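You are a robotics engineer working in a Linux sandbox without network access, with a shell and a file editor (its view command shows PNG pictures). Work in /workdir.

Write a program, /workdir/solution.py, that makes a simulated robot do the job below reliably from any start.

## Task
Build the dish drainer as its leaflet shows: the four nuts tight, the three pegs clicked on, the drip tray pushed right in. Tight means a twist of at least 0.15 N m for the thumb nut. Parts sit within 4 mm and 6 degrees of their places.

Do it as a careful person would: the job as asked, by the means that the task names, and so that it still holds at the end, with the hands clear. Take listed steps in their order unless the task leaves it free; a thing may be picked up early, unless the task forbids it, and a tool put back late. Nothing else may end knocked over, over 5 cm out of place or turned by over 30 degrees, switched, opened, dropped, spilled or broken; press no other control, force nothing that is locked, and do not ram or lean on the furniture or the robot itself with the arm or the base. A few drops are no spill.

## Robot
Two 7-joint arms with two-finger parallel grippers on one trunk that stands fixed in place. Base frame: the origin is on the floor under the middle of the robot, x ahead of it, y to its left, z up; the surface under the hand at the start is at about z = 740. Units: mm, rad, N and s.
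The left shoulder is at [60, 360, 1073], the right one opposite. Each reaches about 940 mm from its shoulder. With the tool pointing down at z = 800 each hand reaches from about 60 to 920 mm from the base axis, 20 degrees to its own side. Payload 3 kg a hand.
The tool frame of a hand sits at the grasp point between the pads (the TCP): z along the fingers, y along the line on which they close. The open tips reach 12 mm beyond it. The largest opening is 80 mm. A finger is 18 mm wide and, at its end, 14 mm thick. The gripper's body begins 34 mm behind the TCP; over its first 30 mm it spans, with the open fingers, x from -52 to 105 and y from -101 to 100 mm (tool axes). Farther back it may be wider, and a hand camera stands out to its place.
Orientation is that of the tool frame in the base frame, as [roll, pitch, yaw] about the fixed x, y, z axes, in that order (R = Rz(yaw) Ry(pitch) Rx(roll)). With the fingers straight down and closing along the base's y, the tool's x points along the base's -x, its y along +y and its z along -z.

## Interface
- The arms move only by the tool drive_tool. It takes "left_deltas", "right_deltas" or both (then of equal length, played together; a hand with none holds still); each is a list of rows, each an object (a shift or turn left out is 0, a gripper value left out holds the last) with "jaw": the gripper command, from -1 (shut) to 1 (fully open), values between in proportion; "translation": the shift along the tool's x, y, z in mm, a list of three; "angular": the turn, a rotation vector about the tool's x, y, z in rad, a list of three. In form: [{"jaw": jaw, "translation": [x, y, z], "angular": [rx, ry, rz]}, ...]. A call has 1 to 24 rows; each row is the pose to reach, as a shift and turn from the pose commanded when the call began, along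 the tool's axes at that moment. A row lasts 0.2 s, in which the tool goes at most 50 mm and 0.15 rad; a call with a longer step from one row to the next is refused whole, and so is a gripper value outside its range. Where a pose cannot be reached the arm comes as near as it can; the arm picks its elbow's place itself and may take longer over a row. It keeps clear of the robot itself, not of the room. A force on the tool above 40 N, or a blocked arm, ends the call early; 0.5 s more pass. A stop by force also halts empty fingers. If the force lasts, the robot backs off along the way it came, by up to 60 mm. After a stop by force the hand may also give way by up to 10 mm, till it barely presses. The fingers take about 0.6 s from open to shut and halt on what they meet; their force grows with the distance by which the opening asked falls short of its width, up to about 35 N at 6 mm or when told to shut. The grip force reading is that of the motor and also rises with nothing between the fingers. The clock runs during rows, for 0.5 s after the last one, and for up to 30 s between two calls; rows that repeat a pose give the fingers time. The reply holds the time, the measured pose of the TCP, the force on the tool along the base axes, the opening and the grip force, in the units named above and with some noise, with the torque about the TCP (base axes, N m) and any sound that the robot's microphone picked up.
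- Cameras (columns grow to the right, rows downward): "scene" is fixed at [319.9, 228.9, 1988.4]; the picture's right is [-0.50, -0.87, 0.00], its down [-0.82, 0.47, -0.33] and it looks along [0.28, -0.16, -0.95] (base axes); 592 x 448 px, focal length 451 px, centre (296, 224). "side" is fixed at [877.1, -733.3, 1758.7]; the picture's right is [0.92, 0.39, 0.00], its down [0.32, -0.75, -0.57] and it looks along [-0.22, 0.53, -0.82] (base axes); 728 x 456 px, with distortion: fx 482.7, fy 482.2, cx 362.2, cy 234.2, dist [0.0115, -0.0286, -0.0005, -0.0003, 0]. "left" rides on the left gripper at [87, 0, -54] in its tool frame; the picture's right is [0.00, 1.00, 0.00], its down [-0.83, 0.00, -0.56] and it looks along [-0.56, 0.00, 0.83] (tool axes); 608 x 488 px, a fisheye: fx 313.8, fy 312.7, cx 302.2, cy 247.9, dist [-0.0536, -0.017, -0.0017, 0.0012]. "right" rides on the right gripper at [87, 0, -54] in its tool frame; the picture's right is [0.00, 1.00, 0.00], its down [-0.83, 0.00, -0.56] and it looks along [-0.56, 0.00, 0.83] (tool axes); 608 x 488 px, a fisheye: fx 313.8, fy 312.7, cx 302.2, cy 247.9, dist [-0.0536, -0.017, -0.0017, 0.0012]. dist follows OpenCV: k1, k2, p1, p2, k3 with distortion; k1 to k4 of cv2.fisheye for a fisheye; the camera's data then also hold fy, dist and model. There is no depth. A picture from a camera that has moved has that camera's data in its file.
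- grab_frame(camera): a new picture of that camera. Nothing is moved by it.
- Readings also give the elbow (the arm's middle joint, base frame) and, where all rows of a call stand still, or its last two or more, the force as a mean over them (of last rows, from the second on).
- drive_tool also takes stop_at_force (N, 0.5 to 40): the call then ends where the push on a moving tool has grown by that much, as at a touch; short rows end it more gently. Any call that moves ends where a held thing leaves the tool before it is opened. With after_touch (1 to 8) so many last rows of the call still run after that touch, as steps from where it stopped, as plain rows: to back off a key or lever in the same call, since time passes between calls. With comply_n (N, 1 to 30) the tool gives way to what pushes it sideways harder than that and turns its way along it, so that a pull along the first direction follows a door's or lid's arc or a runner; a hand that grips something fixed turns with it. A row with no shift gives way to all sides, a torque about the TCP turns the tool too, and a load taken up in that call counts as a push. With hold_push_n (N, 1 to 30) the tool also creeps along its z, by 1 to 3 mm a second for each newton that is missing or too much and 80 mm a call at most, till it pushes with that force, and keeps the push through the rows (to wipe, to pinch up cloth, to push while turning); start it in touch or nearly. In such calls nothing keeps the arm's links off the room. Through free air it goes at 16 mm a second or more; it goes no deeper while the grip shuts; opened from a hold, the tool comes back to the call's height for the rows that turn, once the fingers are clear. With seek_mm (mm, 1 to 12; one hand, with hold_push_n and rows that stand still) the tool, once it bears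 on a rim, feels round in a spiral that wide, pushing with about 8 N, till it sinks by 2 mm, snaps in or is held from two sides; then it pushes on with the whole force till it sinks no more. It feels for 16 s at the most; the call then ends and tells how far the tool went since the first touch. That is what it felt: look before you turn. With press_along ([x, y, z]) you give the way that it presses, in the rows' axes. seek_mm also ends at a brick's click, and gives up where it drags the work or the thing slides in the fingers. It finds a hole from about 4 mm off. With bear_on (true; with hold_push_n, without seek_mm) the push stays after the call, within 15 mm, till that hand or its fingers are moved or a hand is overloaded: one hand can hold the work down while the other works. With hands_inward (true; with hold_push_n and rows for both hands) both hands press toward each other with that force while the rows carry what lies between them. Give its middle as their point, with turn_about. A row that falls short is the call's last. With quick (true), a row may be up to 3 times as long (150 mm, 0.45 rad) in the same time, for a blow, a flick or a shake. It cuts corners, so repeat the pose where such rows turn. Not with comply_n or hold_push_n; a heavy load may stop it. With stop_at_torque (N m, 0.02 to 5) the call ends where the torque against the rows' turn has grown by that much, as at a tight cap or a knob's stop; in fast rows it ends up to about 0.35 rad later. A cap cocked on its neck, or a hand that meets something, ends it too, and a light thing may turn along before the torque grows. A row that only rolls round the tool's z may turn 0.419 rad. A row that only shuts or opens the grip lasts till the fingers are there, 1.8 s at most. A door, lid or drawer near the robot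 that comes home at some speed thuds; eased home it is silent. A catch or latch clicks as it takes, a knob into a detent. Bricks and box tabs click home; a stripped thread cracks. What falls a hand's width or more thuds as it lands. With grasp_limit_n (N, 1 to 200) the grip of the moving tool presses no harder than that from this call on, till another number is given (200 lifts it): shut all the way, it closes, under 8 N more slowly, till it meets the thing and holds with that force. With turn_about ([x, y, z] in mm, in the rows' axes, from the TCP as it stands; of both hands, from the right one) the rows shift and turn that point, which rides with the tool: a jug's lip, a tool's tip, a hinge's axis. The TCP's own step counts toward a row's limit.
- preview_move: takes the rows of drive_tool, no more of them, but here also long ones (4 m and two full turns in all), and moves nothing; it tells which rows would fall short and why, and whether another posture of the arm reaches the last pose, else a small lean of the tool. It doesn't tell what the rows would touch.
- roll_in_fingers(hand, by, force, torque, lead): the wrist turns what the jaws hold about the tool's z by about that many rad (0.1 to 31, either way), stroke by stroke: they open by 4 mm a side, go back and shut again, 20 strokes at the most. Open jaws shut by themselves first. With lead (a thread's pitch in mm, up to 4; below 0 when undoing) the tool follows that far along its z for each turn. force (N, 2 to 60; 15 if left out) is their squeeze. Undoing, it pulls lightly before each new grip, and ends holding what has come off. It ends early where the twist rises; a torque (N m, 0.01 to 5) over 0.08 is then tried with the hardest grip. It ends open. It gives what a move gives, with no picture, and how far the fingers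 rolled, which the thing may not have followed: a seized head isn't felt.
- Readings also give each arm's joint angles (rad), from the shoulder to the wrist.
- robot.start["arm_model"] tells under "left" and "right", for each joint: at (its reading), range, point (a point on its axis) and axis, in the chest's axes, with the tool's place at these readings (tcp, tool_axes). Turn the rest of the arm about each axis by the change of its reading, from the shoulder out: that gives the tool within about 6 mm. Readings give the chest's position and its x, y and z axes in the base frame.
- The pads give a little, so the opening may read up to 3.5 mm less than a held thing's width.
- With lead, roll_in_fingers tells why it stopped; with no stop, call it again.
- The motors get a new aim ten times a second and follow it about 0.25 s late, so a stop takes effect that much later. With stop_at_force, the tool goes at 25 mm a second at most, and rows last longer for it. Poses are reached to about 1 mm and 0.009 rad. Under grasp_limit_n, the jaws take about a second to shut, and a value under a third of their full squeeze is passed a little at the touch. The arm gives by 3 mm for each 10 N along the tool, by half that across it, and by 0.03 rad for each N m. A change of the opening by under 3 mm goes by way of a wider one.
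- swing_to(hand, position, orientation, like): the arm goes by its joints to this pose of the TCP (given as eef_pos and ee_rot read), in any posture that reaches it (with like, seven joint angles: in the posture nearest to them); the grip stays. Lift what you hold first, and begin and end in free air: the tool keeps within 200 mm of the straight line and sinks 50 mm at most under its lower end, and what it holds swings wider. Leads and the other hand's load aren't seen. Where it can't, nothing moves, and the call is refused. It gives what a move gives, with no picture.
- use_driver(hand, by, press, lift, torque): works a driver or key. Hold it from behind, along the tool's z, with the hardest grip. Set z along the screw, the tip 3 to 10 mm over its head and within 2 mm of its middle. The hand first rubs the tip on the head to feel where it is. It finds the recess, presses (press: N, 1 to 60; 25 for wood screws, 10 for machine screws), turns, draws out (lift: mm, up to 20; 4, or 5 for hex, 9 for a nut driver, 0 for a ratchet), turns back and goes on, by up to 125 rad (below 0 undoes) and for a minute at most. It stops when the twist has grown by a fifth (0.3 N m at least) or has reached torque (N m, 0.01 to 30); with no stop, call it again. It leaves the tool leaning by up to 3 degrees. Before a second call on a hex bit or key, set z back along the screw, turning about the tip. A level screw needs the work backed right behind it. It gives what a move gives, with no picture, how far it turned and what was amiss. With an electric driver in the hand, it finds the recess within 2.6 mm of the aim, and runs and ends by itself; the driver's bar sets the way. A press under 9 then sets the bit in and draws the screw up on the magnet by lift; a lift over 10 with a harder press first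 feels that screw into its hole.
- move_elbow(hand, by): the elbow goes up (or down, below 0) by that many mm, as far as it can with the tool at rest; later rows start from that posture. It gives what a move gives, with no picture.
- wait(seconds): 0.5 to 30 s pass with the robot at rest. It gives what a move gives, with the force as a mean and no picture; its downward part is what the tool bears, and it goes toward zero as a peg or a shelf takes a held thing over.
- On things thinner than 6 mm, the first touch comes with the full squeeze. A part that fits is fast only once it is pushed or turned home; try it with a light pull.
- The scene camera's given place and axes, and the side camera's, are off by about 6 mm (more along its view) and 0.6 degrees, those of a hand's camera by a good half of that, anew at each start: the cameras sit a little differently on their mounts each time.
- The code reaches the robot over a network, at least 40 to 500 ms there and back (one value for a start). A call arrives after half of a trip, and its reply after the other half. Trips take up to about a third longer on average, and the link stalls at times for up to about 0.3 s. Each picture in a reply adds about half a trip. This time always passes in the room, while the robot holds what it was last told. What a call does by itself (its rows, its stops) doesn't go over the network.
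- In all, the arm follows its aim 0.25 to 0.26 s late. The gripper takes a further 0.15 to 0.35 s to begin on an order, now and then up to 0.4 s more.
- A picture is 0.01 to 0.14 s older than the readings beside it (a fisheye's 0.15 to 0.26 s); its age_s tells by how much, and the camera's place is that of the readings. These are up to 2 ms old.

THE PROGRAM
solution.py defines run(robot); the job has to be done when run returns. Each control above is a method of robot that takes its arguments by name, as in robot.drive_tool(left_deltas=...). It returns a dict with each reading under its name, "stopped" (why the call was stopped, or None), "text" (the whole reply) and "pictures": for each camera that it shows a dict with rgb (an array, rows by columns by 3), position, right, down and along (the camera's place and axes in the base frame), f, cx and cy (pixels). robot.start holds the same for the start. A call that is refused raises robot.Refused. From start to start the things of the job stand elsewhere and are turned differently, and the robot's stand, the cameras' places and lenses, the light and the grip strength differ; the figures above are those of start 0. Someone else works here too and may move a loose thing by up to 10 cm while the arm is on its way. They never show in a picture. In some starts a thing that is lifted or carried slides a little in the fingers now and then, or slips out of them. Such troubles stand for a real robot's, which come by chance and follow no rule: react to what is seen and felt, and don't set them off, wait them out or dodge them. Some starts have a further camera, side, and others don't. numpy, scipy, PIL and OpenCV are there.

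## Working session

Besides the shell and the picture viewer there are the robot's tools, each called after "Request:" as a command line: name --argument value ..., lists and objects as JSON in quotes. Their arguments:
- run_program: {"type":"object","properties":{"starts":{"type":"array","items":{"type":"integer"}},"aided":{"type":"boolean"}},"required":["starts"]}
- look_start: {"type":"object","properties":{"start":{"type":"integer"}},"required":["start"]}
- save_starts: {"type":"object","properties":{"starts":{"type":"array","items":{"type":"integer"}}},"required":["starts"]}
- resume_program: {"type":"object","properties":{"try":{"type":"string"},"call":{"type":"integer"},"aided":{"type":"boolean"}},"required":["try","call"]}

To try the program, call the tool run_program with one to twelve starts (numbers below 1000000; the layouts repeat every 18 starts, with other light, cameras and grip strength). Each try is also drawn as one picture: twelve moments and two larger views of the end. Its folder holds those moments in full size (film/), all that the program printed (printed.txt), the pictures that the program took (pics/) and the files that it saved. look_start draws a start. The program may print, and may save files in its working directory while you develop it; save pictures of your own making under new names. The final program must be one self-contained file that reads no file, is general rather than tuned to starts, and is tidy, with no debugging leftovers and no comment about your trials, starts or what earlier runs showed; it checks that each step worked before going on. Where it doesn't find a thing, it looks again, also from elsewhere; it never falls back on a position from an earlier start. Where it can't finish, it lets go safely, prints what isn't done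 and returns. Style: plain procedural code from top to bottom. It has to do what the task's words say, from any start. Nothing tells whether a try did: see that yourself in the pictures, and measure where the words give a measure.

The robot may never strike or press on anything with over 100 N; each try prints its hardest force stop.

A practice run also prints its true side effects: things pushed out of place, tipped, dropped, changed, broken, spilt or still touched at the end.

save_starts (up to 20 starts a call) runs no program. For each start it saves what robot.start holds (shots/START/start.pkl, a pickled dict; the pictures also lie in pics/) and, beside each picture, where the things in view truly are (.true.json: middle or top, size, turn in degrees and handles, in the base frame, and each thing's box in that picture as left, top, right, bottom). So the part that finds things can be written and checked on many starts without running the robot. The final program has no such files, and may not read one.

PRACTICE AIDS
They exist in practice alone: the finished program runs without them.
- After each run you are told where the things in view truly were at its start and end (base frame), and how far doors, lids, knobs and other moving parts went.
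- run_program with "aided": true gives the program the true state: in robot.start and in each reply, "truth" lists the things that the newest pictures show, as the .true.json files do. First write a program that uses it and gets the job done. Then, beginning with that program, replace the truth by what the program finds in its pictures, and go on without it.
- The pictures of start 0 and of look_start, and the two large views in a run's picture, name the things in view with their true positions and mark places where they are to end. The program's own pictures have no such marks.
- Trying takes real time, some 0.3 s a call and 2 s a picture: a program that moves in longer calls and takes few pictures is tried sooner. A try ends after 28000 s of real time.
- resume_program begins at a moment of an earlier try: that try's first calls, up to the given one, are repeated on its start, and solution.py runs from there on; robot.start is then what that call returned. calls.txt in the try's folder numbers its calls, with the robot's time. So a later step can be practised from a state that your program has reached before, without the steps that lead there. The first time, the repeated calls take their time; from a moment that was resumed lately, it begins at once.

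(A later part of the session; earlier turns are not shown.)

```bash
cd /workdir && cat src/e_find.py
```

```text
# ---------------------------------------------------------------- finding parts anywhere on the table

SLICES = {'frame': [FRAME_RIM], 'basket': [BASKET_RIM], 'tray': [12], 'cup': [15, 55, 95], 'peg': [12], 'nut': [10],
          'post': range(45, 146, 20)}
DISTANCE = {'frame': 270, 'basket': 260, 'tray': 250, 'cup': 200, 'post': 190, 'peg': 160, 'nut': 140}
LOOKOUTS = [(400, 400, 0, -15), (680, 420, -60, -10), (580, 130, 75, -12), (380, 100, -10, 0)]  # x, y, yaw, pitch
SURE = 0.58  # the share of its outline by which a part counts as seen


def blurred(image, mm):
    return cv2.GaussianBlur(np.asarray(image, np.float32), (0, 0), mm / CELL)


def area(*outlines):
    """A map of the convex hulls of these sets of points."""
    mask = np.zeros(GRID.shape[:2], np.uint8)
    for points in outlines:
        cells = np.round((points[:, :2] - GRID[0, 0]) / CELL).astype(np.int32)
        cv2.fillConvexPoly(mask, cv2.convexHull(cells[:, ::-1].copy()), 1)
    return mask > 0


def distance_from(mask):
    return np.minimum(cv2.distanceTransform((~mask).astype(np.uint8), cv2.DIST_L2, 5), 1e4) * CELL


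def footprints(things):
    return area(*[points_of([thing]) for thing in things])


def taken():
    """A map of the places where a part is known to be."""
    return footprints([thing for thing in others(S['load']) if thing['kind'] != 'holder' and not thing.get('lost')])


def from_above(pic, image, height, aside=0.0):
    """What an image shows at this height (and so far aside), as a map of the table, and how well it sees each cell."""
    out = GRID[::3, ::3] - eye(pic)[0][:2]
    across = out[..., ::-1] * [1, -1] / (np.linalg.norm(out, axis=2, keepdims=True) + 1e-6)
    points = np.dstack([GRID[::3, ::3] + aside * across, np.full(out.shape[:2], height)])
    coarse = np.dstack([project(pic, points), np.sum((points - eye(pic)[0]) ** 2, 2)]).astype(np.float32)
    fine = cv2.warpAffine(coarse, np.eye(2, 3) * 3, GRID.shape[1::-1], borderMode=cv2.BORDER_REPLICATE)
    return sample(image, fine[..., :2]), (sample(pic['free'], fine[..., :2]) > 250) * np.minimum(1e5 / fine[..., 2], 1.5)


def upright_edges(pic):
    """An image of the edges that point at the spot under the camera."""
    out = np.dstack(np.indices(pic['free'].shape)[::-1]) - project(pic, eye(pic)[0] - [0, 0, 100])
    out /= np.linalg.norm(out, axis=2, keepdims=True) + 1e-6
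    down, right = np.gradient(cv2.GaussianBlur(pic['any'], (0, 0), 0.7), axis=(0, 1))
    across = np.linalg.norm(right * out[..., 1:] - down * out[..., :1], axis=2)
    along = np.linalg.norm(right * out[..., :1] + down * out[..., 1:], axis=2)
    return cv2.dilate(np.clip((across - 3 * along) / 0.025, 0, 1).astype(np.float32), np.ones((3, 3)))


def evidence(pic, kind):
    """A map of how much a picture speaks for such a part, and the weight of each cell."""
    heights = S['table'] + BOARD / 2 + np.array(SLICES[kind])
    if kind == 'post':
        image = upright_edges(pic)
        shown, weight = np.moveaxis([[from_above(pic, image, z, aside) for z in heights] for aside in (-7.2, 7.2)], 2, 0)
        return ((shown * weight).sum(1) / (weight.sum(1) + 1e-6)).min(0) - 0.3, weight.mean((0, 1))
    image = pic['blue' if kind == 'tray' else COLOUR[kind][0]]
    shown, weight = np.moveaxis([from_above(pic, image, z) for z in heights], 1, 0)
    if kind == 'tray':
        shown = np.clip(shown - S['neutral'][pic['hand']], -0.02, 0.12)
    if kind in ('cup', 'peg'):
        shown = np.log(np.clip(shown, 0.02, 0.2) / 0.02)
    return shown.mean(0), weight.min(0)


def likeness(pics, kind):
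    """For each cell of the map, how much it looks like the place of such a part, and at which yaw."""
    shown, weight = np.moveaxis([evidence(pic, kind) for pic in pics], 1, 0)
    image = np.float32((shown * weight).sum(0) / (weight.sum(0) + (1 if kind == 'post' else 0.01)))
    if kind in ('post', 'cup'):
        return image if kind == 'post' else blurred(image, 25), np.zeros(image.shape)
    size = int(np.abs(cloud(kind)[:, :2]).max() / CELL * 1.2) + 16
    scores, yaws = [], np.arange(0, 360, 4 if SYMMETRY[kind] == 1 else 360)
    for yaw in yaws:
        shape = np.zeros((2 * size + 1,) * 2, np.uint8)
        for piece in SHAPES[kind]:
            if piece[:, 2].min() <= SLICES[kind][0] <= piece[:, 2].max():
                corners = (apply(turn(z=yaw), piece)[:, 1::-1] / CELL + size) * 16
                cv2.fillConvexPoly(shape, cv2.convexHull(corners.astype(np.int32)), 1, cv2.LINE_8, 4)
        kernel = blurred(shape, 2.5) - blurred(shape, 10)
        scores.append(cv2.filter2D(image, -1, kernel / np.abs(kernel).sum()))
    return np.max(scores, 0), yaws[np.argmax(scores, 0)]


def candidates(pics, kind, region):
    """The places in the region that look like such a part and hold no known thing, the likeliest first."""
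    score, yaw = likeness(pics, kind)
    feet = np.min([np.linalg.norm(GRID - shoulder(hand)[:2], axis=2) for hand in SIDE], 0) < ARM_FOOT + 70
    score = np.where(region & ~feet, score, -np.inf)
    while score.max() > -np.inf:
        score[distance_from(taken()) < 8] = -np.inf
        cell = np.unravel_index(score.argmax(), score.shape)
        yield shift(*GRID[cell], ground(GRID[cell])) @ turn(z=yaw[cell])
        score[np.linalg.norm(GRID - GRID[cell], axis=2) < (22 if kind in ('post', 'peg', 'nut') else 50)] = -np.inf


def rests(kind, guess):
    """Ways in which a part may rest about where the guess has it, in groups, the likeliest first."""
    centre = apply(guess, MIDDLE[kind])
    upright = shift(*centre[:2], max(ground(centre), points_of([{'kind': kind, 'pose': guess}])[:, 2].min()))
    yield [guess]
    yield [upright @ turn(z=yaw) for yaw in range(0, 360 // SYMMETRY[kind], 30)]
    half = MIDDLE[kind][2]
    for tilt, height in [(90, np.abs(cloud(kind)[:, 0]).max())] + [(30, 13), (180, half)] * (kind == 'nut'):
        yield [raised(upright, height) @ turn(z=yaw) @ turn(y=tilt) @ shift(z=-half) for yaw in range(0, 360, 30 if tilt < 180 else 360)]


def flat_pose_near(pics, kind, guess):
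    """The pose of the frame, the tray or the basket, on the table or a board and either way round."""
    poses = [fit(pics, kind, T, ON_TABLE, (12, 7, 4, 3)) for T in (guess, on_table(guess), raised(on_table(guess), BOARD))]
    for flips in ((0,), (0, 180)):
        poses = [fit(pics, kind, T @ turn(z=flip), ANY_WAY, (4, 3, 2), stiffness=2) for T in poses for flip in flips]
        poses = [max(poses, key=lambda T: agreement(pics, kind, T, 2))]
    return poses[0], agreement(pics, kind, poses[0])


def pose_near(pics, kind, guess, enough=0.85):
    """The pose near the guess that fits the pictures best, and the share of its outline that they show."""
    if SYMMETRY[kind] == 1:
        return flat_pose_near(pics, kind, guess)
    best, doubt = (0.0, guess), 0.28 if kind == 'post' else 0.04  # any two long edges look like a lying post
    for group in rests(kind, guess):
        for T in group:
            T = fit(pics, kind, fit(pics, kind, T, (0, 1, 2), (12, 7)), ANY_WAY, (8, 5, 3, 2, 2))
            best = max(best, (agreement(pics, kind, T) - doubt * (lean(T) > 45), T), key=lambda item: item[0])
        if best[0] > enough:
            break
    share, T = best
    if kind == 'post' and lean(T) < 6 and abs(T[2, 3] - S['table'] - BOARD) < 8:
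        T = fit(pics, kind, placed(T, [*spot(T)[:2], S['table'] + BOARD]), (0, 1, 3, 4, 5))
    if kind in ('nut', 'peg') and lean(T) < 6:
        T = fit(pics, kind, shift(*spot(T)), (0, 1, 2))
        for level in S['table'], S['table'] + BOARD:
            if abs(T[2, 3] - level) < 3:
                T = fit(pics, kind, placed(T, [*spot(T)[:2], level]), (0, 1))
    return T, share


def stands_free(thing):
    """Whether a part rests on the table or on a board, and in no known thing's place."""
    height = points_of([thing])[:, 2].min() - S['table']
    return -6 < height < BOARD + 6 and not taken()[area(middle(thing)[None])].any()


def showing(pics, point):
    """The nearest of the pictures that show a point."""
    near = sorted((pic for pic in pics if shows(pic, point)), key=lambda pic: np.linalg.norm(eye(pic)[0] - point))
    return [pic for pic in near[:5] if np.linalg.norm(eye(pic)[0] - point) < 520]


def search(kind, number, pics, region):
    """Finds so many more parts of a kind in a region, with a closer look where the pictures leave a doubt."""
    found, visited = [], []
    for _ in range(4):
        doubts = []
        for guess in candidates(pics, kind, region):
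            thing = {'kind': kind, 'pose': guess}
            near = unhidden(showing(pics, middle(thing)), thing)
            rays = np.array([unit(eye(pic)[0] - middle(thing)) for pic in near]).reshape(-1, 3)
            if (rays @ rays.T).min(initial=1) < (0.97 if any(apart(guess, T)[0] < 30 for T in visited) else 0.88):
                thing['pose'], share = pose_near(near, kind, guess, 0.7)
                if share > (0.8 if doubts else SURE) and stands_free(thing):
                    S['things'].append(thing)
                    found.append(thing)
                    if len(found) == number:
                        return found
                    continue
            if all(apart(guess, other)[0] > 30 for other in visited):
                doubts.append(guess)
            if len(doubts) == 2:
                break
        visited += doubts[:1]
        if doubts:
            pics += views(apply(doubts[0], MIDDLE[kind]), 260, pitches=(0, 12))
    raise Trouble('a %s is nowhere to be seen' % kind)


def look_round():
    """Pictures of the whole table, from both hands."""
    pics = []
    for hand, side in SIDE.items():
        for x, y, yaw, pitch in LOOKOUTS:
            T = pointing(side * yaw, pitch)
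            travel(hand, placed(T, [x, side * y, 1080] - apply(T, CAMERA)), 80)
            pics.append(picture(hand))
    return pics


def calibrate(pics):
    """Finds the frame, and from it how the hand cameras really sit on their mounts."""
    thick = [k for k, piece in enumerate(SHAPES['frame']) if len(piece) > 16 or piece[:, 2].min() > FRAME_RIM - 3]
    T = next(candidates(pics, 'frame', np.ones(GRID.shape[:2], bool)))
    T = fit(showing(pics, spot(T)), 'frame', T, ON_TABLE, (12, 8), thick)
    for hand in ('left', 'right'):
        pics += views(apply(T, [20, 0, 40]), DISTANCE['frame'], pitches=(25, 0, -25), hand=hand)
    near = [pic for pic in pics if shows(pic, apply(T, MIDDLE['frame']))]
    T = fit(near, 'frame', T, LEVEL, (12, 8, 6), thick, tuple(SIDE))
    T = fit(near, 'frame', T, LEVEL, (4, 3, 2, 2), None, tuple(SIDE))
    for hand in SIDE:
        if sum(agreement([pic], 'frame', T) > 0.8 for pic in near if pic['hand'] == hand) < 3:
            raise Trouble('the frame is not seen well enough')
    S.update(calibrated=True, table=T[2, 3], frame={'kind': 'frame', 'pose': T})
    S['things'].append(S['frame'])


def map_table(pics):
    """Maps the boards on which the parts are laid out, the table between them, and the free room over it."""
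    S['neutral'] = {hand: np.median(np.concatenate([pic['blue'][pic['free'] > 0] for pic in pics if pic['hand'] == hand]))
                    for hand in SIDE}
    shown, weight = np.moveaxis([from_above(pic, np.float32(pic['blue'] < S['neutral'][pic['hand']] - 0.22), S['table'] + BOARD)
                                 for pic in pics], 1, 0)
    tan = np.uint8((shown * weight).sum(0) > 0.45 * weight.sum(0))
    count, labels = cv2.connectedComponents(cv2.morphologyEx(tan, cv2.MORPH_OPEN, np.ones((7, 7), np.uint8)))
    boards = []
    for centre, size, yaw in (cv2.minAreaRect(np.float32(GRID[labels == k])) for k in range(1, count)):
        if min(size) > 200:
            kind = 'narrow board' if min(size) < 310 else 'wide board'
            T = shift(*centre, S['table']) @ turn(z=yaw + 90 * (size[0] > size[1]))
            boards.append(apply(fit(pics, kind, T, ON_TABLE, (16, 12, 8, 5, 3)), SHAPES[kind][0])[:, :2])
    table = area(np.vstack(boards + [points_of([S['frame']])[:, :2]] * (len(boards) < 2)))
    room = (distance_from(table) < 45) | footprints([S['frame']]) | (np.abs(GRID) < PARKED[:2] + 110).all(2)
    S['off_boards'] = distance_from(area(*boards)) - distance_from(~area(*boards))
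    S['off_table'] = distance_from(table) - distance_from(~table)
    S['off_room'] = distance_from(np.maximum.accumulate(room[::-1])[::-1])


def survey():
    """Finds every part, keeping high up until the tall ones are known."""
    S.update(things=[], floor=S['table'] + 210, calibrated=False, mount={hand: np.zeros(6) for hand in SIDE},
             off_boards=np.full(GRID.shape[:2], 99.0), off_room=np.zeros(GRID.shape[:2]))
    start = S['robot'].start
    S['camera'] = {hand: inv(tool(hand, start)) @ camera_pose(start['pictures'][hand]) for hand in SIDE}
    pics = look_round()
    calibrate(pics)
    map_table(pics)
    for kind in ('basket', 'tray', 'cup', 'post', 'peg', 'nut'):
        search(kind, NUMBER[kind], pics, S['off_table'] < 200)
    S['things'] += [{'kind': 'holder', 'pose': post['pose']} for post in loose('post')]
    S['floor'] = S['table']


def on_table(T):
    """The pose of a flat part, without the small errors that lift or tilt it."""
    return shift(*spot(T)[:2], S['table']) @ turn(z=heading(T))


def loose(*kinds):
    return [thing for thing in S['things'] if thing['kind'] in kinds and 'seat' not in thing]


def mounted(*kinds):
    return [thing for thing in S['things'] if 'seat' in thing and (thing['kind'] in kinds or not kinds)]


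def find_again(thing):
    """Searches for a part that is not where it was: first round that place, then all over the table."""
    last = middle(thing)
    thing['lost'], S['floor'] = True, S['table'] + 210
    try:
        pics = views(np.append(last[:2], S['table'] + 20), 300, pitches=(0, 0, 0))
        try:
            found = search(thing['kind'], 1, pics, np.linalg.norm(GRID - last[:2], axis=2) < 220)
        except Trouble:
            found = search(thing['kind'], 1, pics + look_round(), S['off_table'] < 200)
        thing['pose'] = found[0]['pose']
        thing['lost'] = False
        S['things'] = others(*found)
    finally:
        S['floor'] = S['table']


def locate(thing):
    """Looks closely at a part from two sides and notes its pose.  Gives the pictures."""
    for _ in range(3):
        if thing.get('lost'):
            find_again(thing)
        pics = unhidden(views(middle(thing), DISTANCE[thing['kind']], thing), thing)
        T, share = pose_near(pics, thing['kind'], thing['pose'])
        if share > SURE:
            thing['pose'] = T
            return pics
        thing['lost'] = True
    raise Trouble('the %s is not seen well enough' % thing['kind'])


def follow_drainer(pics):
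    """Corrects the pose of the frame and of all that is on it.  Tells whether the pictures show it there."""
    top = (mounted('basket') or [S['frame']])[0]
    pics = unhidden(pics, top)
    T = fit(pics, top['kind'], top['pose'], ON_TABLE, (5, 3, 2, 2), stiffness=0.5)
    if agreement(pics, top['kind'], T, least=400) < SURE:
        return False
    change = T @ inv(top['pose'])
    for thing in [S['frame']] + mounted():
        thing['pose'] = change @ thing['pose']
    return True


def locate_drainer():
    """Looks at the frame with all that is on it, and searches for it if it has been moved."""
    frame = S['frame']
    for _ in range(3):
        pics = views(apply(frame['pose'], [20, 0, 110 if mounted('basket') else 40]), DISTANCE['frame'], frame)
        seen, before = follow_drainer(pics), frame['pose']
        for thing in [frame] + mounted():
            thing['lost'] = not seen
        if seen:
            return pics
        if S['load']:
            break
        find_again(frame)
        frame['pose'] = on_table(frame['pose'])
        for thing in mounted():
            thing.update(pose=frame['pose'] @ inv(before) @ thing['pose'], lost=False)
    raise Trouble('the frame is not seen well enough')
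```

```bash
cd /workdir && cat src/c_see.py
```

```text
# ---------------------------------------------------------------- cameras

def eye(pic):
    """Where the camera is, and its axes as rows, with the correction found for its mount."""
    fix = S['mount'][pic['hand']]
    return pic['position'] + fix[:3] @ pic['axes'], cv2.Rodrigues(-fix[3:])[0] @ pic['axes']


def lens(pic, q):
    """The pixels of points given in the camera's axes."""
    r = np.hypot(q[..., 0], q[..., 1]) + 1e-9
    theta = np.minimum(np.arctan2(r, q[..., 2]), 1.45)
    scale = theta * np.polyval([*pic['dist'][::-1], 1], theta * theta) / r
    return np.stack([q[..., 0] * scale * pic['f'] + pic['cx'], q[..., 1] * scale * pic['fy'] + pic['cy']], -1)


def project(pic, points):
    centre, axes = eye(pic)
    return lens(pic, (points - centre) @ axes.T)


def sample(image, pixels):
    flat = np.asarray(pixels, np.float32).reshape(-1, 2)
    grid = np.vstack([flat, np.zeros((1000 - len(flat) % 1000, 2), np.float32)]).reshape(-1, 1000, 2)
    values = cv2.remap(image, grid, None, cv2.INTER_LINEAR)
    return values.reshape(-1, *image.shape[2:])[:len(flat)].reshape(pixels.shape[:-1] + image.shape[2:])


def outline(pic, pieces, T, gap=3.0):
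    """Points along the silhouette of each piece (in the part's axes), their pixels and outward
    normals, the piece that each belongs to, and the mask of all pieces."""
    own = np.vstack(pieces)
    rays = apply(T, own) - eye(pic)[0]
    rays /= np.linalg.norm(rays, axis=1)[:, None]
    starts = np.cumsum([0] + [len(piece) for piece in pieces])
    ahead = np.add.reduceat(rays, starts[:-1])
    ahead /= np.linalg.norm(ahead, axis=1)[:, None]
    across = np.cross(ahead, [0.6, 0.8, 0.001])
    across /= np.linalg.norm(across, axis=1)[:, None]
    owner = np.repeat(np.arange(len(pieces)), np.diff(starts))
    depth = np.maximum((rays * ahead[owner]).sum(1), 0.02)
    flat = np.stack([(rays * axis[owner]).sum(1) / depth for axis in (across, np.cross(ahead, across))], 1)
    flat = (flat * 1000).astype(np.float32)
    hulls = [cv2.convexHull(flat[a:b], returnPoints=False)[:, 0] + a for a, b in zip(starts, starts[1:])]
    first = np.concatenate(hulls)
    second = np.concatenate([np.append(hull[1:], hull[0]) for hull in hulls])
    length = np.linalg.norm(rays[first] - rays[second], axis=1) * pic['f']
    count = np.maximum(1, np.round(length / gap)).astype(int)
    edge = np.repeat(np.arange(len(first)), count)
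    nth = np.arange(len(edge)) - np.repeat(np.cumsum(count) - count, count)
    step = ((own[second] - own[first]) / count[:, None])[edge]
    points = own[first[edge]] + (nth[:, None] + 0.5) * step
    pixels, corners = project(pic, apply(T, points)), project(pic, apply(T, points - step / 2))
    along = (pixels - corners) / (np.linalg.norm(pixels - corners, axis=1)[:, None] + 1e-12)
    piece = owner[first[edge]]
    mask = np.zeros(pic['rgb'].shape[:2], np.uint8)
    for polygon in np.split(np.round(corners * 16).astype(np.int32), np.flatnonzero(np.diff(piece)) + 1):
        cv2.fillPoly(mask, [polygon], 255, cv2.LINE_8, 4)
    return {'point': points, 'pixel': pixels, 'normal': np.stack([along[:, 1], -along[:, 0]], 1),
            'piece': piece, 'step': step, 'weight': (length / count / gap)[edge]}, mask


def finger_pieces(width):
    pieces = []
    for s in (-1, 1):
        y = width / 2
        pieces += [block(-9, 9, s * y, s * (y + 15), -7, 12.5),
                   np.vstack([block(-9, 9, s * (y + 8), s * (y + 15), -7, -6), block(-11, 11, s * (y + 12), s * (y + 27), -36, -21)])]
    return pieces


def camera_pose(pic):
    u, _, vt = np.linalg.svd(np.array([pic['right'], pic['down'], pic['along']], float))
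    return framed(pic['position'], u @ vt)


def picture(hand):
    return prepared(hand, S['robot'].grab_frame(camera=hand)['pictures'][hand], opening(hand))


def prepared(hand, pic, width):
    """A hand camera's picture with the tool's pose, its colour cues, and the part of it that shows the room."""
    pic = dict(pic, hand=hand, axes=camera_pose(pic)[:3, :3].T, tool=camera_pose(pic) @ inv(S['camera'][hand]))
    smooth = cv2.GaussianBlur(pic['rgb'].astype(np.float32), (0, 0), 0.6)
    red, green, blue = cv2.split(smooth)
    light = smooth.max(2)
    level = max(np.percentile(light[60:-110, 100:-100], 80), 30)
    pic['dark'] = 1 - light / level
    pic['teal'] = ((green + blue) / 2 - red) / level
    pic['blue'] = np.log((blue + 5) / (red + 5))
    pic['tan'] = -pic['blue']
    pic['slate'] = np.dstack([pic['blue'], 0.2 * light / level])
    pic['any'] = smooth / level
    free = np.zeros(light.shape, np.uint8)
    cv2.circle(free, (round(pic['cx']), round(pic['cy'])), round(0.98 * pic['f']), 255, -1)
    free[outline(pic, finger_pieces(width) + [block(-20, 20, -102, 102, -45, -33)], pic['tool'], 8)[1] > 0] = 0
    free[round(pic['cy'] + 0.66 * pic['f']):] = 0
    margin = 2 if S['calibrated'] else 16
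    pic['free'] = cv2.erode(free, np.ones((2 * margin + 1,) * 2, np.uint8), borderValue=0)
    return pic


def unhidden(pics, subject):
    """The pictures without the places where another thing stands in front of this one."""
    result = []
    for pic in pics:
        camera, hidden = eye(pic)[0], np.zeros_like(pic['free'])
        for thing in S['things']:
            if thing is S['load'] and thing is not subject:
                thing = dict(thing, pose=pic['tool'] @ inv(thing['grip']))
            nearer = np.linalg.norm(middle(thing) - camera) < np.linalg.norm(middle(subject) - camera)
            if thing is not subject and nearer and not thing.get('lost') and shows(pic, points_of([thing])).any():
                hidden |= outline(pic, SHAPES[thing['kind']], thing['pose'], 8)[1]
        result.append(dict(pic, free=pic['free'] & ~cv2.dilate(hidden, np.ones((5, 5), np.uint8))))
    return result


def shows(pic, points):
    return sample(pic['free'], project(pic, points)) > 250


# ---------------------------------------------------------------- fitting a part's outline to pictures

COLOUR = {'frame': ('dark', 0.05), 'basket': ('dark', 0.05), 'nut': ('dark', 0.05), 'cup': ('teal', 0.03),
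          'peg': ('teal', 0.03), 'tray': ('slate', 0.018), 'post': ('any', 0.035),
          'narrow board': ('tan', 0.04), 'wide board': ('tan', 0.04)}
ON_TABLE, LEVEL, ANY_WAY = (0, 1, 5), (0, 1, 2, 5), (0, 1, 2, 3, 4, 5)


def edges(image, pixels, normals, reach):
    """How far along each normal the nearest strong fall of the image lies, and how steep it is."""
    offsets = np.arange(-reach - 1, reach + 1.01, 0.5)
    line = pixels[:, None] + offsets[None, :, None] * normals[:, None]
    side = (normals[:, ::-1] * [-1, 1])[:, None]
    profile = sum(sample(image, line + s * side) for s in (-1, 0, 1)) / 3
    fall = profile[:, :-2] - profile[:, 2:]
    if fall.ndim == 3:
        fall = np.linalg.norm(fall, axis=2)
    inner = fall[:, 1:-1]
    score = inner * (inner >= fall[:, :-2]) * (inner > fall[:, 2:]) * np.exp(-0.8 * (offsets[2:-2] / reach) ** 2)
    best, row = score.argmax(1), np.arange(len(pixels))
    a, b, c = fall[row, best], fall[row, best + 1], fall[row, best + 2]
    vertex = np.clip(0.25 * (a - c) / np.minimum(a - 2 * b + c, -1e-6), -0.25, 0.25)
    return offsets[best + 2] + vertex, b * (score.max(1) > 0)


def matches(pic, kind, T, reach, pieces=None):
    """The visible outline points of a part, with the edge that each finds in the picture."""
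    line, mask = outline(pic, SHAPES[kind], T)
    clear = sample(pic['free'], line['pixel']) > 250
    for gap in (2.0, 3.5):
        clear &= sample(mask, line['pixel'] + gap * line['normal']) < 30
    if kind == 'post':  # its ends tell more than its long sides, but its foot may be in a holder or a socket
        line['weight'] *= 1 + 2.5 * (line['step'][:, 2] == 0)
        sleeve = S['table'] + (LEG_TOP - 3 if T[2, 3] > S['table'] + 20 else 45)
        clear &= (apply(T, line['point'])[:, 2] > sleeve) | (lean(T) > 30)
    if pieces is not None:
        clear &= np.isin(line['piece'], pieces)
    line = {key: value[clear] for key, value in line.items()}
    colour, least = COLOUR[kind]
    offset, steep = edges(pic[colour], line['pixel'], line['normal'], reach) if clear.any() else (np.zeros(0),) * 2
    return dict(line, offset=offset, found=steep > least)


def agreement(pics, kind, T, slack=1.3, least=12):
    """The share of a part's visible outline (counted as no less than so many points) that the
    pictures show in that very place, to within so many pixels."""
    lines = [matches(pic, kind, T, slack + 1.2) for pic in pics]
    good = sum(line['weight'] @ (line['found'] & (np.abs(line['offset']) < slack)) for line in lines)
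    return good / max(sum(line['weight'].sum() for line in lines), least)


def fit(pics, kind, T, free=ANY_WAY, reaches=(4, 2.5, 2), pieces=None, mounts=(), stiffness=0.0, about=None):
    """Moves a part along and about the free axes (of the base, or of the pose named) until its outline
    lies on the pictures' edges.  The camera mounts of the hands named are corrected with it."""
    T = T.copy()
    size = 7 + 6 * len(mounts)
    active = list(free) + list(range(6, size))
    moved = np.zeros(size)
    for reach in reaches:
        pivot = shift(*apply(T, MIDDLE[kind])) if about is None else about
        rows, errors, weights = [], [], []
        for pic in pics:
            line = matches(pic, kind, T, reach, pieces)
            line = {key: value[line['found']] for key, value in line.items()}
            centre, axes = eye(pic)
            world = apply(T, line['point'])
            q = (world - centre) @ axes.T
            slope = np.stack([((lens(pic, q + 0.01 * e) - line['pixel']) * line['normal']).sum(1) * 100 for e in np.eye(3)], 1)
            row = np.zeros((len(q), size))
            row[:, :3], row[:, 6] = slope @ axes @ pivot[:3, :3], 1
            row[:, 3:6] = np.cross(apply(inv(pivot), world), row[:, :3])
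            if pic['hand'] in mounts:
                k = 7 + 6 * mounts.index(pic['hand'])
                row[:, k:k + 3], row[:, k + 3:k + 6] = -slope, -np.cross(q, slope)
            rows.append(row[:, active])
            errors.append(line['offset'])
            weights.append(line['weight'])
        J, error, weight = np.vstack(rows), np.concatenate(errors), np.concatenate(weights)
        if len(error) < 10:
            break
        damping = np.array([0.01] * 3 + [10] * 3 + [5] + ([0.1] * 3 + [2e4] * 3) * len(mounts))[active]
        spring = np.append(stiffness * np.repeat([1, 2500], 3), np.zeros(size - 6))[active]
        x = np.zeros(len(active))
        for scale in reach * np.array([1, 0.6, 0.4, 0.3, 0.25, 0.25]):
            w = weight / (1 + ((error - J @ x) / scale) ** 2)
            x = np.linalg.solve(J.T @ (w[:, None] * J) + np.diag(damping + spring), J.T @ (w * error) - spring * moved[active])
        step = np.zeros(size)
        step[active] = x
        moved += step
        T = pivot @ shift(*step[:3]) @ turn(*np.degrees(step[3:6])) @ inv(pivot) @ T
        for k, hand in enumerate(mounts):
            S['mount'][hand] = S['mount'][hand] + step[7 + 6 * k:13 + 6 * k]
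    return T
```

```bash
cd /workdir && for s in 46 34; do echo "=== $s"; cut -c1-330 runs/027_start$s/dev.log | head -40; done
```

```text
=== 46
   0.0 #0  == survey
  90.3 #34  calibrated [707.5  55.6 740.1] y1.9 t[0. 0.] {'right': array([-2.1,  1.2,  4.7, -1.6,  1.8, -4.9]), 'left': array([ 0.3, -0.6,  3.9, -7.4, -1. , -2.6])}
  90.3 #34  found basket ['[662.8 499.7 748.2] y-87.4 t[0.1 0. ]']
 114.4 #40  found tray ['[429.9 489.7 746.9] y-87.5 t[-0.8 -0.3]']
 114.4 #40  found cup ['[ 517.  -304.6  747.9] y10.2 t[-0.2 -0.1]']
 123.7 #41  ! drive_tool stopped in row 9 (left hand): the force on the tool passed its limit at 40 N (the readings are from after the stop); the commanded pose is now the measured one [] [461.5 654.3 980.6] [ 0.1 -4.7  2.6]
 123.7 #41  PRINT Setback: the left hand did not get to its place.
 123.7 #41  RECOVER
 222.1 #79  calibrated [707.5  55.6 740.1] y2.0 t[0. 0.] {'right': array([-2.1,  1.3,  4.8, -2.1,  2.1, -5.1]), 'left': array([ 0.6, -0.9,  3.7, -8. , -1.5, -3.4])}
 222.1 #79  found basket ['[662.5 499.7 748.3] y-87.4 t[0.1 0.1]']
 245.2 #85  found tray ['[429.9 489.7 747.2] y-87.4 t[-0.7 -0.3]']
 245.2 #85  found cup ['[ 517.1 -304.5  747.8] y10.1 t[-0.3 -0.1]']
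 254.7 #86  ! drive_tool stopped in row 8 (left hand): the force on the tool passed its limit at 40 N (the readings are from after the stop); the commanded pose is now the measured one [] [463.4 654.  976.8] [ 0.2 -0.1 -0.5]
 254.7 #86  PRINT Setback: the left hand did not get to its place.
 254.7 #86  RECOVER
 352.9 #124  calibrated [707.5  55.5 739.8] y2.0 t[0. 0.] {'right': array([-2.1,  1.1,  5. , -1.7,  2.6, -5.3]), 'left': array([ 0.3, -0.5,  3.9, -7.1, -0.9, -3.3])}
 352.9 #124  found basket ['[662.6 499.9 747.8] y-87.4 t[0.1 0.1]']
 376.6 #130  found tray ['[429.8 489.6 746.7] y-87.5 t[-0.8 -0.3]']
 376.6 #130  found cup ['[ 516.9 -304.6  747.6] y10.2 t[-0.1 -0. ]']
 385.5 #131  ! drive_tool stopped in row 8 (left hand): the force on the tool passed its limit at 40 N (the readings are from after the stop); the commanded pose is now the measured one [] [465.4 650.8 977.5] [ 0.9 -0.3 -0.6]
 385.5 #131  PRINT Setback: the left hand did not get to its place.
 385.5 #131  RECOVER
 483.2 #169  calibrated [707.4  55.6 739.8] y1.9 t[0. 0.] {'right': array([-2.1,  1.5,  5. , -0.6,  2.2, -5.3]), 'left': array([ 0.5, -1.2,  4.1, -8.6, -1.2, -2.7])}
 483.2 #169  found basket ['[662.7 499.9 747.7] y-87.4 t[0.1 0.1]']
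 506.4 #175  found tray ['[430.  489.8 746.7] y-87.5 t[-0.6 -0.3]']
 506.4 #175  found cup ['[ 517.1 -304.6  747.8] y10.2 t[-0.3 -0.2]']
 515.0 #176  ! drive_tool stopped in row 8 (left hand): the force on the tool passed its limit at 40 N (the readings are from after the stop); the commanded pose is now the measured one [] [462.3 653.6 973.3] [-0.2 -2.  -0.7]
 515.0 #176  PRINT Setback: the left hand did not get to its place.
 515.0 #176  RECOVER
 610.3 #214  calibrated [707.4  55.7 740.6] y1.9 t[0. 0.] {'right': array([-3.4,  1.4,  4.5, -2.2,  6.2, -4.5]), 'left': array([ 0.1, -0.2,  3.4, -7.3, -0.2, -2. ])}
 610.3 #214  found basket ['[662.9 499.5 749.1] y-87.4 t[0.2 0.2]']
 636.8 #221  found tray ['[430.1 489.6 747.7] y-87.5 t[-0.6 -0.3]']
 636.8 #221  found cup ['[ 517.3 -304.5  748.7] y10.1 t[-0.5 -0.1]']
 645.3 #222  ! drive_tool stopped in row 8 (left hand): the force on the tool passed its limit at 40 N (the readings are from after the stop); the commanded pose is now the measured one [] [465.  652.6 978.8] [ 0.7 -0.9  0.1]
 645.3 #222  PRINT Setback: the left hand did not get to its place.
 645.3 #222  RECOVER
 743.0 #259  calibrated [707.4  55.7 740.3] y2.0 t[0. 0.] {'right': array([-2.5,  1.1,  4.5, -2.6,  3.4, -4.9]), 'left': array([ 0.7, -0.5,  3.4, -7.9, -1.4, -2.9])}
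 743.0 #259  found basket ['[662.7 499.7 748.7] y-87.4 t[0.1 0.1]']
 766.1 #265  found tray ['[430.1 489.6 747.7] y-87.5 t[-0.4 -0.2]']
 766.1 #265  found cup ['[ 517.  -304.4  748.2] y10.3 t[-0.4 -0.1]']
=== 34
   0.0 #0  == survey
  85.6 #35  calibrated [692.7 -64.4 739.8] y-169.5 t[0. 0.] {'right': array([-0.9,  3.9,  2.7,  0.4, -1.6, -2.5]), 'left': array([ 0.6, -0.3, -3.9,  0.5, -5.6, -3.1])}
  85.6 #35  found basket ['[718.9 330.8 748.1] y-88.8 t[0.1 0. ]']
  85.6 #35  found tray ['[446.8 230.7 747.6] y-102.8 t[-1.5 -0.1]']
 105.5 #40  found cup ['[ 423.1 -631.6  740.7] y79.3 t[-0.3 -0.4]']
 105.5 #40  found post ['[ 769.5 -344.4  747.8] y-1.8 t[-0.2 -0. ]', '[ 769.4 -434.7  747.8] y-0.2 t[-0.2  0.1]', '[ 688.7 -344.4  747.8] y0.4 t[ 0.2 -0. ]', '[ 689.  -434.4  747.8] y0.8 t[ 0.  -0.1]']
 105.5 #40  found peg ['[ 473.6 -449.7  747.8] y0.0 t[0. 0.]', '[ 514.7 -327.6  747.8] y0.0 t[0. 0.]', '[ 425.  -181.3  739.8] y0.0 t[0. 0.]']
 105.5 #40  found nut ['[ 366.4 -231.1  739.8] y0.0 t[0. 0.]', '[ 404.7 -344.6  747.8] y0.0 t[0. 0.]', '[ 340.1 -473.2  739.8] y0.0 t[0. 0.]', '[ 408.7 -444.7  747.8] y0.0 t[0. 0.]']
 105.5 #40  == place_frame
 105.5 #40  site [595.  -70.  739.8] y-81.0 t[0. 0.] ['peg', 'nut']
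 105.5 #40  set aside peg
 126.0 #44    located peg [ 425.4 -181.4  739.8] y0.0 t[0. 0.] 1.00 ERR [-0.6  0.6 -0.2] y-6 tilt 0
 141.9 #51    closed right peg cost 0.1 pitch 0 w 12.5 path 0
 144.8 #53    regard [0.2 0.2 0.2] r[ 0.1  0.1 -0. ] 1.00 ERR [ 0.4  0.3 -0.2] y-6 tilt 0
 159.1 #60    lowered [-0.1  0.2 -0.5] y0.1 t[ 0.  -0.2] [ 0.2 -0.5  0.7] True
 163.0 #62  set aside nut
 172.2 #66    located nut [ 366.4 -231.1  739.8] y0.0 t[0. 0.] 0.99 ERR [-0.6 -0.1  0.2] y0 tilt 0
 181.9 #70    closed right nut cost 1.8 pitch 0 w 24.9 path 1
 184.8 #72    regard [0.1 0.2 0.1] r[-0.  0. -0.] 1.00 ERR [0.2 0.4 0.1] y0 tilt 0
 202.6 #80    lowered [-0.6 -0.2  0.1] y-0.3 t[0.  0.3] [-0.7  0.3  0.2] True
 215.5 #86  located frame [692.7 -64.7 740. ] y-169.5 t[0.1 0. ] 0.97 ERR [-0.2  0.1  0. ] y0 tilt 0
 236.9 #96  closed right frame cost 0.3 pitch 12 w 3.9 path 0
 240.6 #97  PRINT Setback: the frame slipped out of the fingers.
 240.6 #97  RECOVER
 244.5 #99  LOCATE DRAINER
 251.4 #103  drainer NOT SEEN 2
 251.4 #103  FIND AGAIN frame
 267.9 #110  found frame ['[688.1 -35.1 739.8] y-169.4 t[0.1 0.1]']
 277.9 #114  drainer [ 0.1 -0.   0. ] y0.0 t[0. 0.] 2
 277.9 #114  site [595.  -70.  739.8] y-81.0 t[0. 0.] []
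 287.0 #118  located frame [688.1 -34.9 739.8] y-169.4 t[ 0. -0.] 0.96 ERR [-0.9 -0.1 -0.2] y-0 tilt 0
 299.4 #124  closed right frame cost 0.1 pitch 12 w 3.9 path 0
 303.3 #125  PRINT Setback: the frame slipped out of the fingers.
 303.3 #125  RECOVER
 307.1 #127  LOCATE DRAINER
 314.2 #131  drainer NOT SEEN 2
 314.2 #131  FIND AGAIN frame
 326.6 #137  found frame ['[693.4 -62.4 739.8] y-169.4 t[0.1 0. ]']
 335.7 #141  drainer [ 0.1 -0.1  0. ] y-0.0 t[0. 0.] 2
 335.7 #141  site [595.  -70.  739.8] y-81.0 t[0. 0.] []
```

```bash
cd /workdir && grep -n "close_on\|take" runs/027_start34/calls.log | sed -n 12,40p | cut -c1-300; echo; sed -n 36,43p runs/027_start46/calls.log | cut -c1-330
```

```text
45: 176.4 #67 drive travel<close_on<take<set_aside<place_frame drive_tool r 8 [7.8 0.  7. ] {}  [ 366.1 -231.3  804.1] F [0.1 0.9 0.7] M [0.0, 0.01, 0.01] w 42.1 q [ 0.45  0.09 -0.05  2.92  0.02  0.14  1.96] e [ 161. -314. 1380.]
46: 180.0 #69 drive move<close_on<take<set_aside<place_frame drive_tool r 9 [ 0.  0. 50.] {'stop_at_force': 8}  [ 366.6 -230.7  754.5] F [-0.1  0.  -0.8] M [-0.01, -0.01, 0.01] w 42.1 q [ 0.46  0.32  0.03  2.85  0.34 -0.03  1.72] e [ 218. -280. 1347.]
47: 181.9 #70 drive grip<close_on<take<set_aside<place_frame drive_tool r 3 [0. 0. 0.] {'grasp_limit_n': 200}  [ 366.6 -230.7  754.5] F [ 0.13 -0.19  0.1 ] M [0.02, 0.02, -0.03] w 24.9 q [ 0.46  0.32  0.02  2.85  0.34 -0.03  1.72] e [ 215. -278. 1347.]
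48: 184.8 #71 drive move<take<set_aside<place_frame drive_tool r 8 [  0.   0. -45.] {'stop_at_force': 20}  [ 365.9 -230.9  799.2] F [ 0.  -0.8 -0.2] M [0.0, 0.01, -0.02] w 24.9 q [ 0.74  0.12 -0.28  2.91  0.25  0.12  1.79] e [ 160. -300. 1378.]
59: 211.3 #83 drive travel<views<locate<take<place_frame drive_tool r 15 [-366.8  -21.2 -131.9] {}  [ 724.6 -119.7  944.5] F [-0.6  1.   0.4] M [0.01, -0.01, 0.0] w 80.1 q [ 0.45  0.62 -0.13  1.51  0.08  1.02 -1.8 ] e [ 289. -263. 1286.]
60: 215.5 #85 drive travel<views<locate<take<place_frame drive_tool r 15 [-53.9 -64.2   0. ] {}  [752.6 -41.5 945.3] F [-0.8  0.3 -0.4] M [-0.01, -0.03, 0.0] w 80.1 q [ 0.35  0.83  0.12  1.14 -0.1   1.18 -3.02] e [ 329. -250. 1224.]
61: 221.3 #87 drive travel<close_on<take<place_frame drive_tool r 15 [-31.6 -56.   53.9] {}  [703.    0.6 892.1] F [-0.1  0.   0. ] M [-0.01, -0.02, 0.01] w 28.3 q [ 0.69  0.83 -0.22  1.29  0.06  1.08 -1.13] e [ 292. -191. 1229.]
62: 224.8 #88 drive travel<close_on<take<place_frame drive_tool r 14 [-32.   33.7  47.1] {}  [667.9  24.4 841.1] F [-0.2  0.2 -0.2] M [-0.02, -0.01, 0.01] w 28.3 q [ 0.97  0.94 -0.51  1.35  0.26  1.03  0.3 ] e [ 258. -138. 1202.]
63: 226.2 #89 raise_elbow travel<close_on<take<place_frame move_elbow r 0 [] {'hand': 'right', 'by': 25.74345184101071}  [667.5  24.5 840.8] F [-0.2  0.4 -0.3] M [0.01, 0.01, 0.0] w 28.3 q [ 0.79  0.88 -0.25  1.36  0.    1.02  0.43] e [ 283. -168. 1214.]
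64: 229.8 #91 drive move<close_on<take<place_frame drive_tool r 9 [ 0.  0. 50.] {'stop_at_force': 8}  [669.6  13.9 792.7] F [-0.1  0.   0.2] M [0.0, 0.01, 0.0] w 28.3 q [ 0.77  0.95 -0.24  1.36  0.01  0.94  0.43] e [ 294. -166. 1193.]
65: 231.2 #92 drive move<settle<close_on<take<place_frame drive_tool r 3 [-0.1  0.4  0. ] {}  [669.5  13.9 792.8] F [ 0.2   0.29 -0.23] M [0.03, -0.01, 0.0] w 28.3 q [ 0.77  0.95 -0.24  1.36  0.01  0.94  0.43] e [ 294. -166. 1193.]
66: 232.5 #93 drive move<settle<close_on<take<place_frame drive_tool r 3 [-0.2  0.4  0.1] {}  [669.8  15.1 791.5] F [ 0.23 -0.13 -0.06] M [-0.02, 0.01, 0.01] w 28.3 q [ 0.77  0.95 -0.24  1.36  0.01  0.94  0.43] e [ 294. -162. 1190.]
67: 233.8 #94 drive move<settle<close_on<take<place_frame drive_tool r 3 [ 0.2 -0.5 -0.6] {}  [670.   15.  792.7] F [ 0.01 -0.1  -0.14] M [0.01, -0.01, -0.01] w 28.3 q [ 0.77  0.95 -0.24  1.36  0.01  0.94  0.43] e [ 291. -162. 1190.]
68: 235.2 #95 drive move<settle<close_on<take<place_frame drive_tool r 3 [ 0.3 -0.3  0.2] {}  [669.8  14.1 792.8] F [ 0.   -0.07 -0.2 ] M [-0.01, 0.0, 0.01] w 28.3 q [ 0.77  0.95 -0.24  1.36  0.01  0.94  0.43] e [ 291. -162. 1190.]
69: 236.9 #96 drive grip<close_on<take<place_frame drive_tool r 3 [0. 0. 0.] {'grasp_limit_n': 200}  [668.3  15.  792.1] F [-0.79  1.2   0.02] M [0.34, 0.04, 0.01] w 3.9 q [ 0.77  0.94 -0.24  1.37  0.01  0.93  0.42] e [ 291. -167. 1192.]
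80: 282.4 #115 drive travel<views<locate<take<place_frame drive_tool r 2 [ -7.  -18.6   4. ] {}  [675.2 -98.7 944.6] F [0.  0.7 0.1] M [0.01, 0.0, 0.03] w 80.0 q [ 0.48  0.49 -0.09  1.71  0.06  0.94 -1.03] e [ 261. -265. 1311.]
81: 287.0 #117 drive travel<views<locate<take<place_frame drive_tool r 17 [-76.1  62.8  -0.4] {}  [627.3 -12.5 945.9] F [-0.4  0.3 -0.2] M [0.0, 0.0, -0.01] w 80.0 q [ 0.82  0.5  -0.31  1.72  0.18  0.94  0.79] e [ 229. -215. 1312.]
82: 291.4 #119 drive travel<close_on<take<place_frame drive_tool r 10 [-105.1  -83.7  104.3] {}  [ 697.7 -127.9  842.5] F [-0.4  0.4  0.4] M [0.0, -0.04, 0.0] w 28.0 q [ 0.42  0.68 -0.12  1.7   0.41  0.78 -0.15] e [ 305. -261. 1266.]
83: 295.1 #121 drive move<close_on<take<place_frame drive_tool r 9 [-0. -0. 50.] {'stop_at_force': 8}  [ 695.9 -117.5  793.2] F [ 0.2 -0.8 -0.4] M [-0.03, 0.01, 0.03] w 28.0 q [ 0.42  0.78 -0.1   1.67  0.43  0.71 -0.16] e [ 319. -254. 1241.]
84: 296.4 #122 drive move<settle<close_on<take<place_frame drive_tool r 3 [0.6 0.2 0.7] {}  [ 694.7 -117.7  792.1] F [-0.2  -0.16 -0.24] M [0.0, -0.02, -0.02] w 28.0 q [ 0.42  0.78 -0.1   1.67  0.43  0.71 -0.16] e [ 318. -252. 1241.]
85: 297.7 #123 drive move<settle<close_on<take<place_frame drive_tool r 3 [-0.2  0.4 -0. ] {}  [ 695.  -116.8  792.1] F [0.22 0.2  0.18] M [0.02, 0.0, -0.04] w 28.0 q [ 0.42  0.78 -0.1   1.67  0.43  0.71 -0.16] e [ 321. -250. 1239.]
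86: 299.4 #124 drive grip<close_on<take<place_frame drive_tool r 3 [-0. -0.  0.] {'grasp_limit_n': 200}  [ 695.  -117.7  792. ] F [ 0.03 -1.61 -0.01] M [-0.34, -0.05, 0.06] w 3.9 q [ 0.43  0.78 -0.1   1.67  0.42  0.71 -0.15] e [ 320. -250. 1240.]
96: 340.1 #142 drive travel<views<locate<take<place_frame drive_tool r 2 [17.4  9.7  4. ] {}  [744.1 -20.4 945.6] F [0.1 0.  0.6] M [-0.02, 0.03, 0.01] w 80.3 q [ 0.22  0.88  0.4   1.12 -0.32  1.21 -3.24] e [ 339. -268. 1218.]
97: 344.3 #144 drive travel<views<locate<take<place_frame drive_tool r 15 [-53.9  64.2   0. ] {}  [ 743.9 -103.7  945.6] F [ 0.7  0.2 -0.3] M [0.01, 0.01, 0.01] w 80.3 q [ 0.25  0.7   0.15  1.37 -0.11  1.08 -2.03] e [ 317. -281. 1262.]
98: 351.3 #146 drive travel<close_on<take<place_frame drive_tool r 22 [  1.3  64.9 103.7] {}  [ 702.3 -155.4  841.5] F [0.2 0.4 0. ] M [-0.01, 0.03, 0.0] w 28.4 q [ 0.38  0.68 -0.12  1.7   0.41  0.79 -0.19] e [ 308. -272. 1270.]
99: 355.0 #148 drive move<close_on<take<place_frame drive_tool r 9 [ 0. -0. 50.] {'stop_at_force': 8}  [ 700.9 -144.4  793.2] F [-0.2  0.   0.6] M [-0.03, -0.03, 0.04] w 28.4 q [ 0.38  0.78 -0.1   1.68  0.43  0.72 -0.2 ] e [ 323. -265. 1243.]
100: 356.3 #149 drive move<settle<close_on<take<place_frame drive_tool r 3 [ 0.3 -0.3  0.2] {}  [ 700.8 -144.5  793.3] F [0.18 0.02 0.04] M [0.02, -0.02, 0.02] w 28.4 q [ 0.38  0.78 -0.1   1.68  0.43  0.72 -0.2 ] e [ 323. -265. 1243.]
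101: 358.0 #150 drive grip<close_on<take<place_frame drive_tool r 3 [ 0. -0. -0.] {'grasp_limit_n': 200}  [ 700.8 -145.7  792.3] F [-0.03 -1.78  0.  ] M [-0.32, -0.11, 0.09] w 3.9 q [ 0.39  0.78 -0.1   1.68  0.42  0.72 -0.19] e [ 322. -264. 1238.]
111: 398.2 #168 drive travel<views<locate<take<place_frame drive_tool r 2 [17.6 10.   4. ] {}  [747.9 -46.5 945.2] F [ 0.4 -0.4 -0.1] M [0.03, 0.0, -0.01] w 79.9 q [ 0.17  0.83  0.4   1.19 -0.31  1.17 -3.27] e [ 335. -283. 1228.]

 164.5 #57 drive travel<look_round<survey<<module> drive_tool l 12 [-238.2  -45.7  -70.4] {}  [ 717.7  353.2 1014.3] F [-0.2 -0.6  0.4] M [0.02, -0.01, 0.0] w 79.7 q [-0.12  0.45  0.2   1.59 -0.25  1.23 -0.88] e [ 269.  370. 1324.]
 170.2 #59 drive travel<look_round<survey<<module> drive_tool l 21 [ -71.6 -179.2   -7.2] {}  [ 598.2  202.1 1008.5] F [ 0.3 -1.2  0.5] M [-0.01, 0.0, -0.01] w 79.7 q [0.12 0.11 0.12 2.1  0.24 0.95 1.4 ] e [ 177.  334. 1377.]
 174.8 #61 drive travel<look_round<survey<<module> drive_tool l 15 [146.9  99.2  14. ] {}  [ 463.4   86.3 1025. ] F [ 0.3 -0.3 -0.9] M [-0.02, 0.04, 0.0] w 79.7 q [ 0.3  -0.13  0.29  2.34  0.04  0.92  0.39] e [  89.  326. 1397.]
 180.2 #63 drive travel<views<calibrate<survey drive_tool l 8 [-54.6  52.7  70.5] {}  [526.8 128.8 955. ] F [ 0.8  0.  -0.2] M [-0.02, 0.01, -0.04] w 79.7 q [ 0.2  -0.    0.23  2.58 -0.25  0.12  0.32] e [ 135.  328. 1389.]
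 185.3 #65 drive travel<views<calibrate<survey drive_tool l 18 [-198.7  -28.1   87.2] {}  [720.5  28.8 959.5] F [ 0.3 -0.7 -0.4] M [0.0, 0.03, -0.02] w 79.7 q [0.32 0.69 0.13 1.38 0.14 1.04 1.75] e [ 306.  266. 1265.]
 189.7 #67 drive travel<views<calibrate<survey drive_tool l 15 [-27.4  -5.4  -5.8] {}  [731.3  55.1 960.2] F [-0.3 -0.6 -0.3] M [0.0, -0.01, 0.04] w 79.7 q [ 0.19  0.71  0.32  1.35 -0.24  1.09  0.13] e [ 318.  283. 1260.]
 193.6 #68 drive travel<views<calibrate<survey drive_tool l 15 [ 2.3 27.6  0.2] {}  [740.9  81.6 960. ] F [-0.1  0.2  0. ] M [0.04, 0.01, -0.02] w 79.7 q [ 0.09  0.74  0.48  1.34 -0.58  1.17 -1.4 ] e [ 323.  294. 1258.]
 194.8 #69 raise_elbow travel<views<calibrate<survey move_elbow l 0 [] {'hand': 'left', 'by': 17.25305116461277}  [740.8  81.5 960. ] F [-0.4  0.3 -0.5] M [-0.04, -0.01, 0.03] w 79.7 q [ 0.09  0.74  0.48  1.34 -0.58  1.17 -1.39] e [ 323.  294. 1258.]
```

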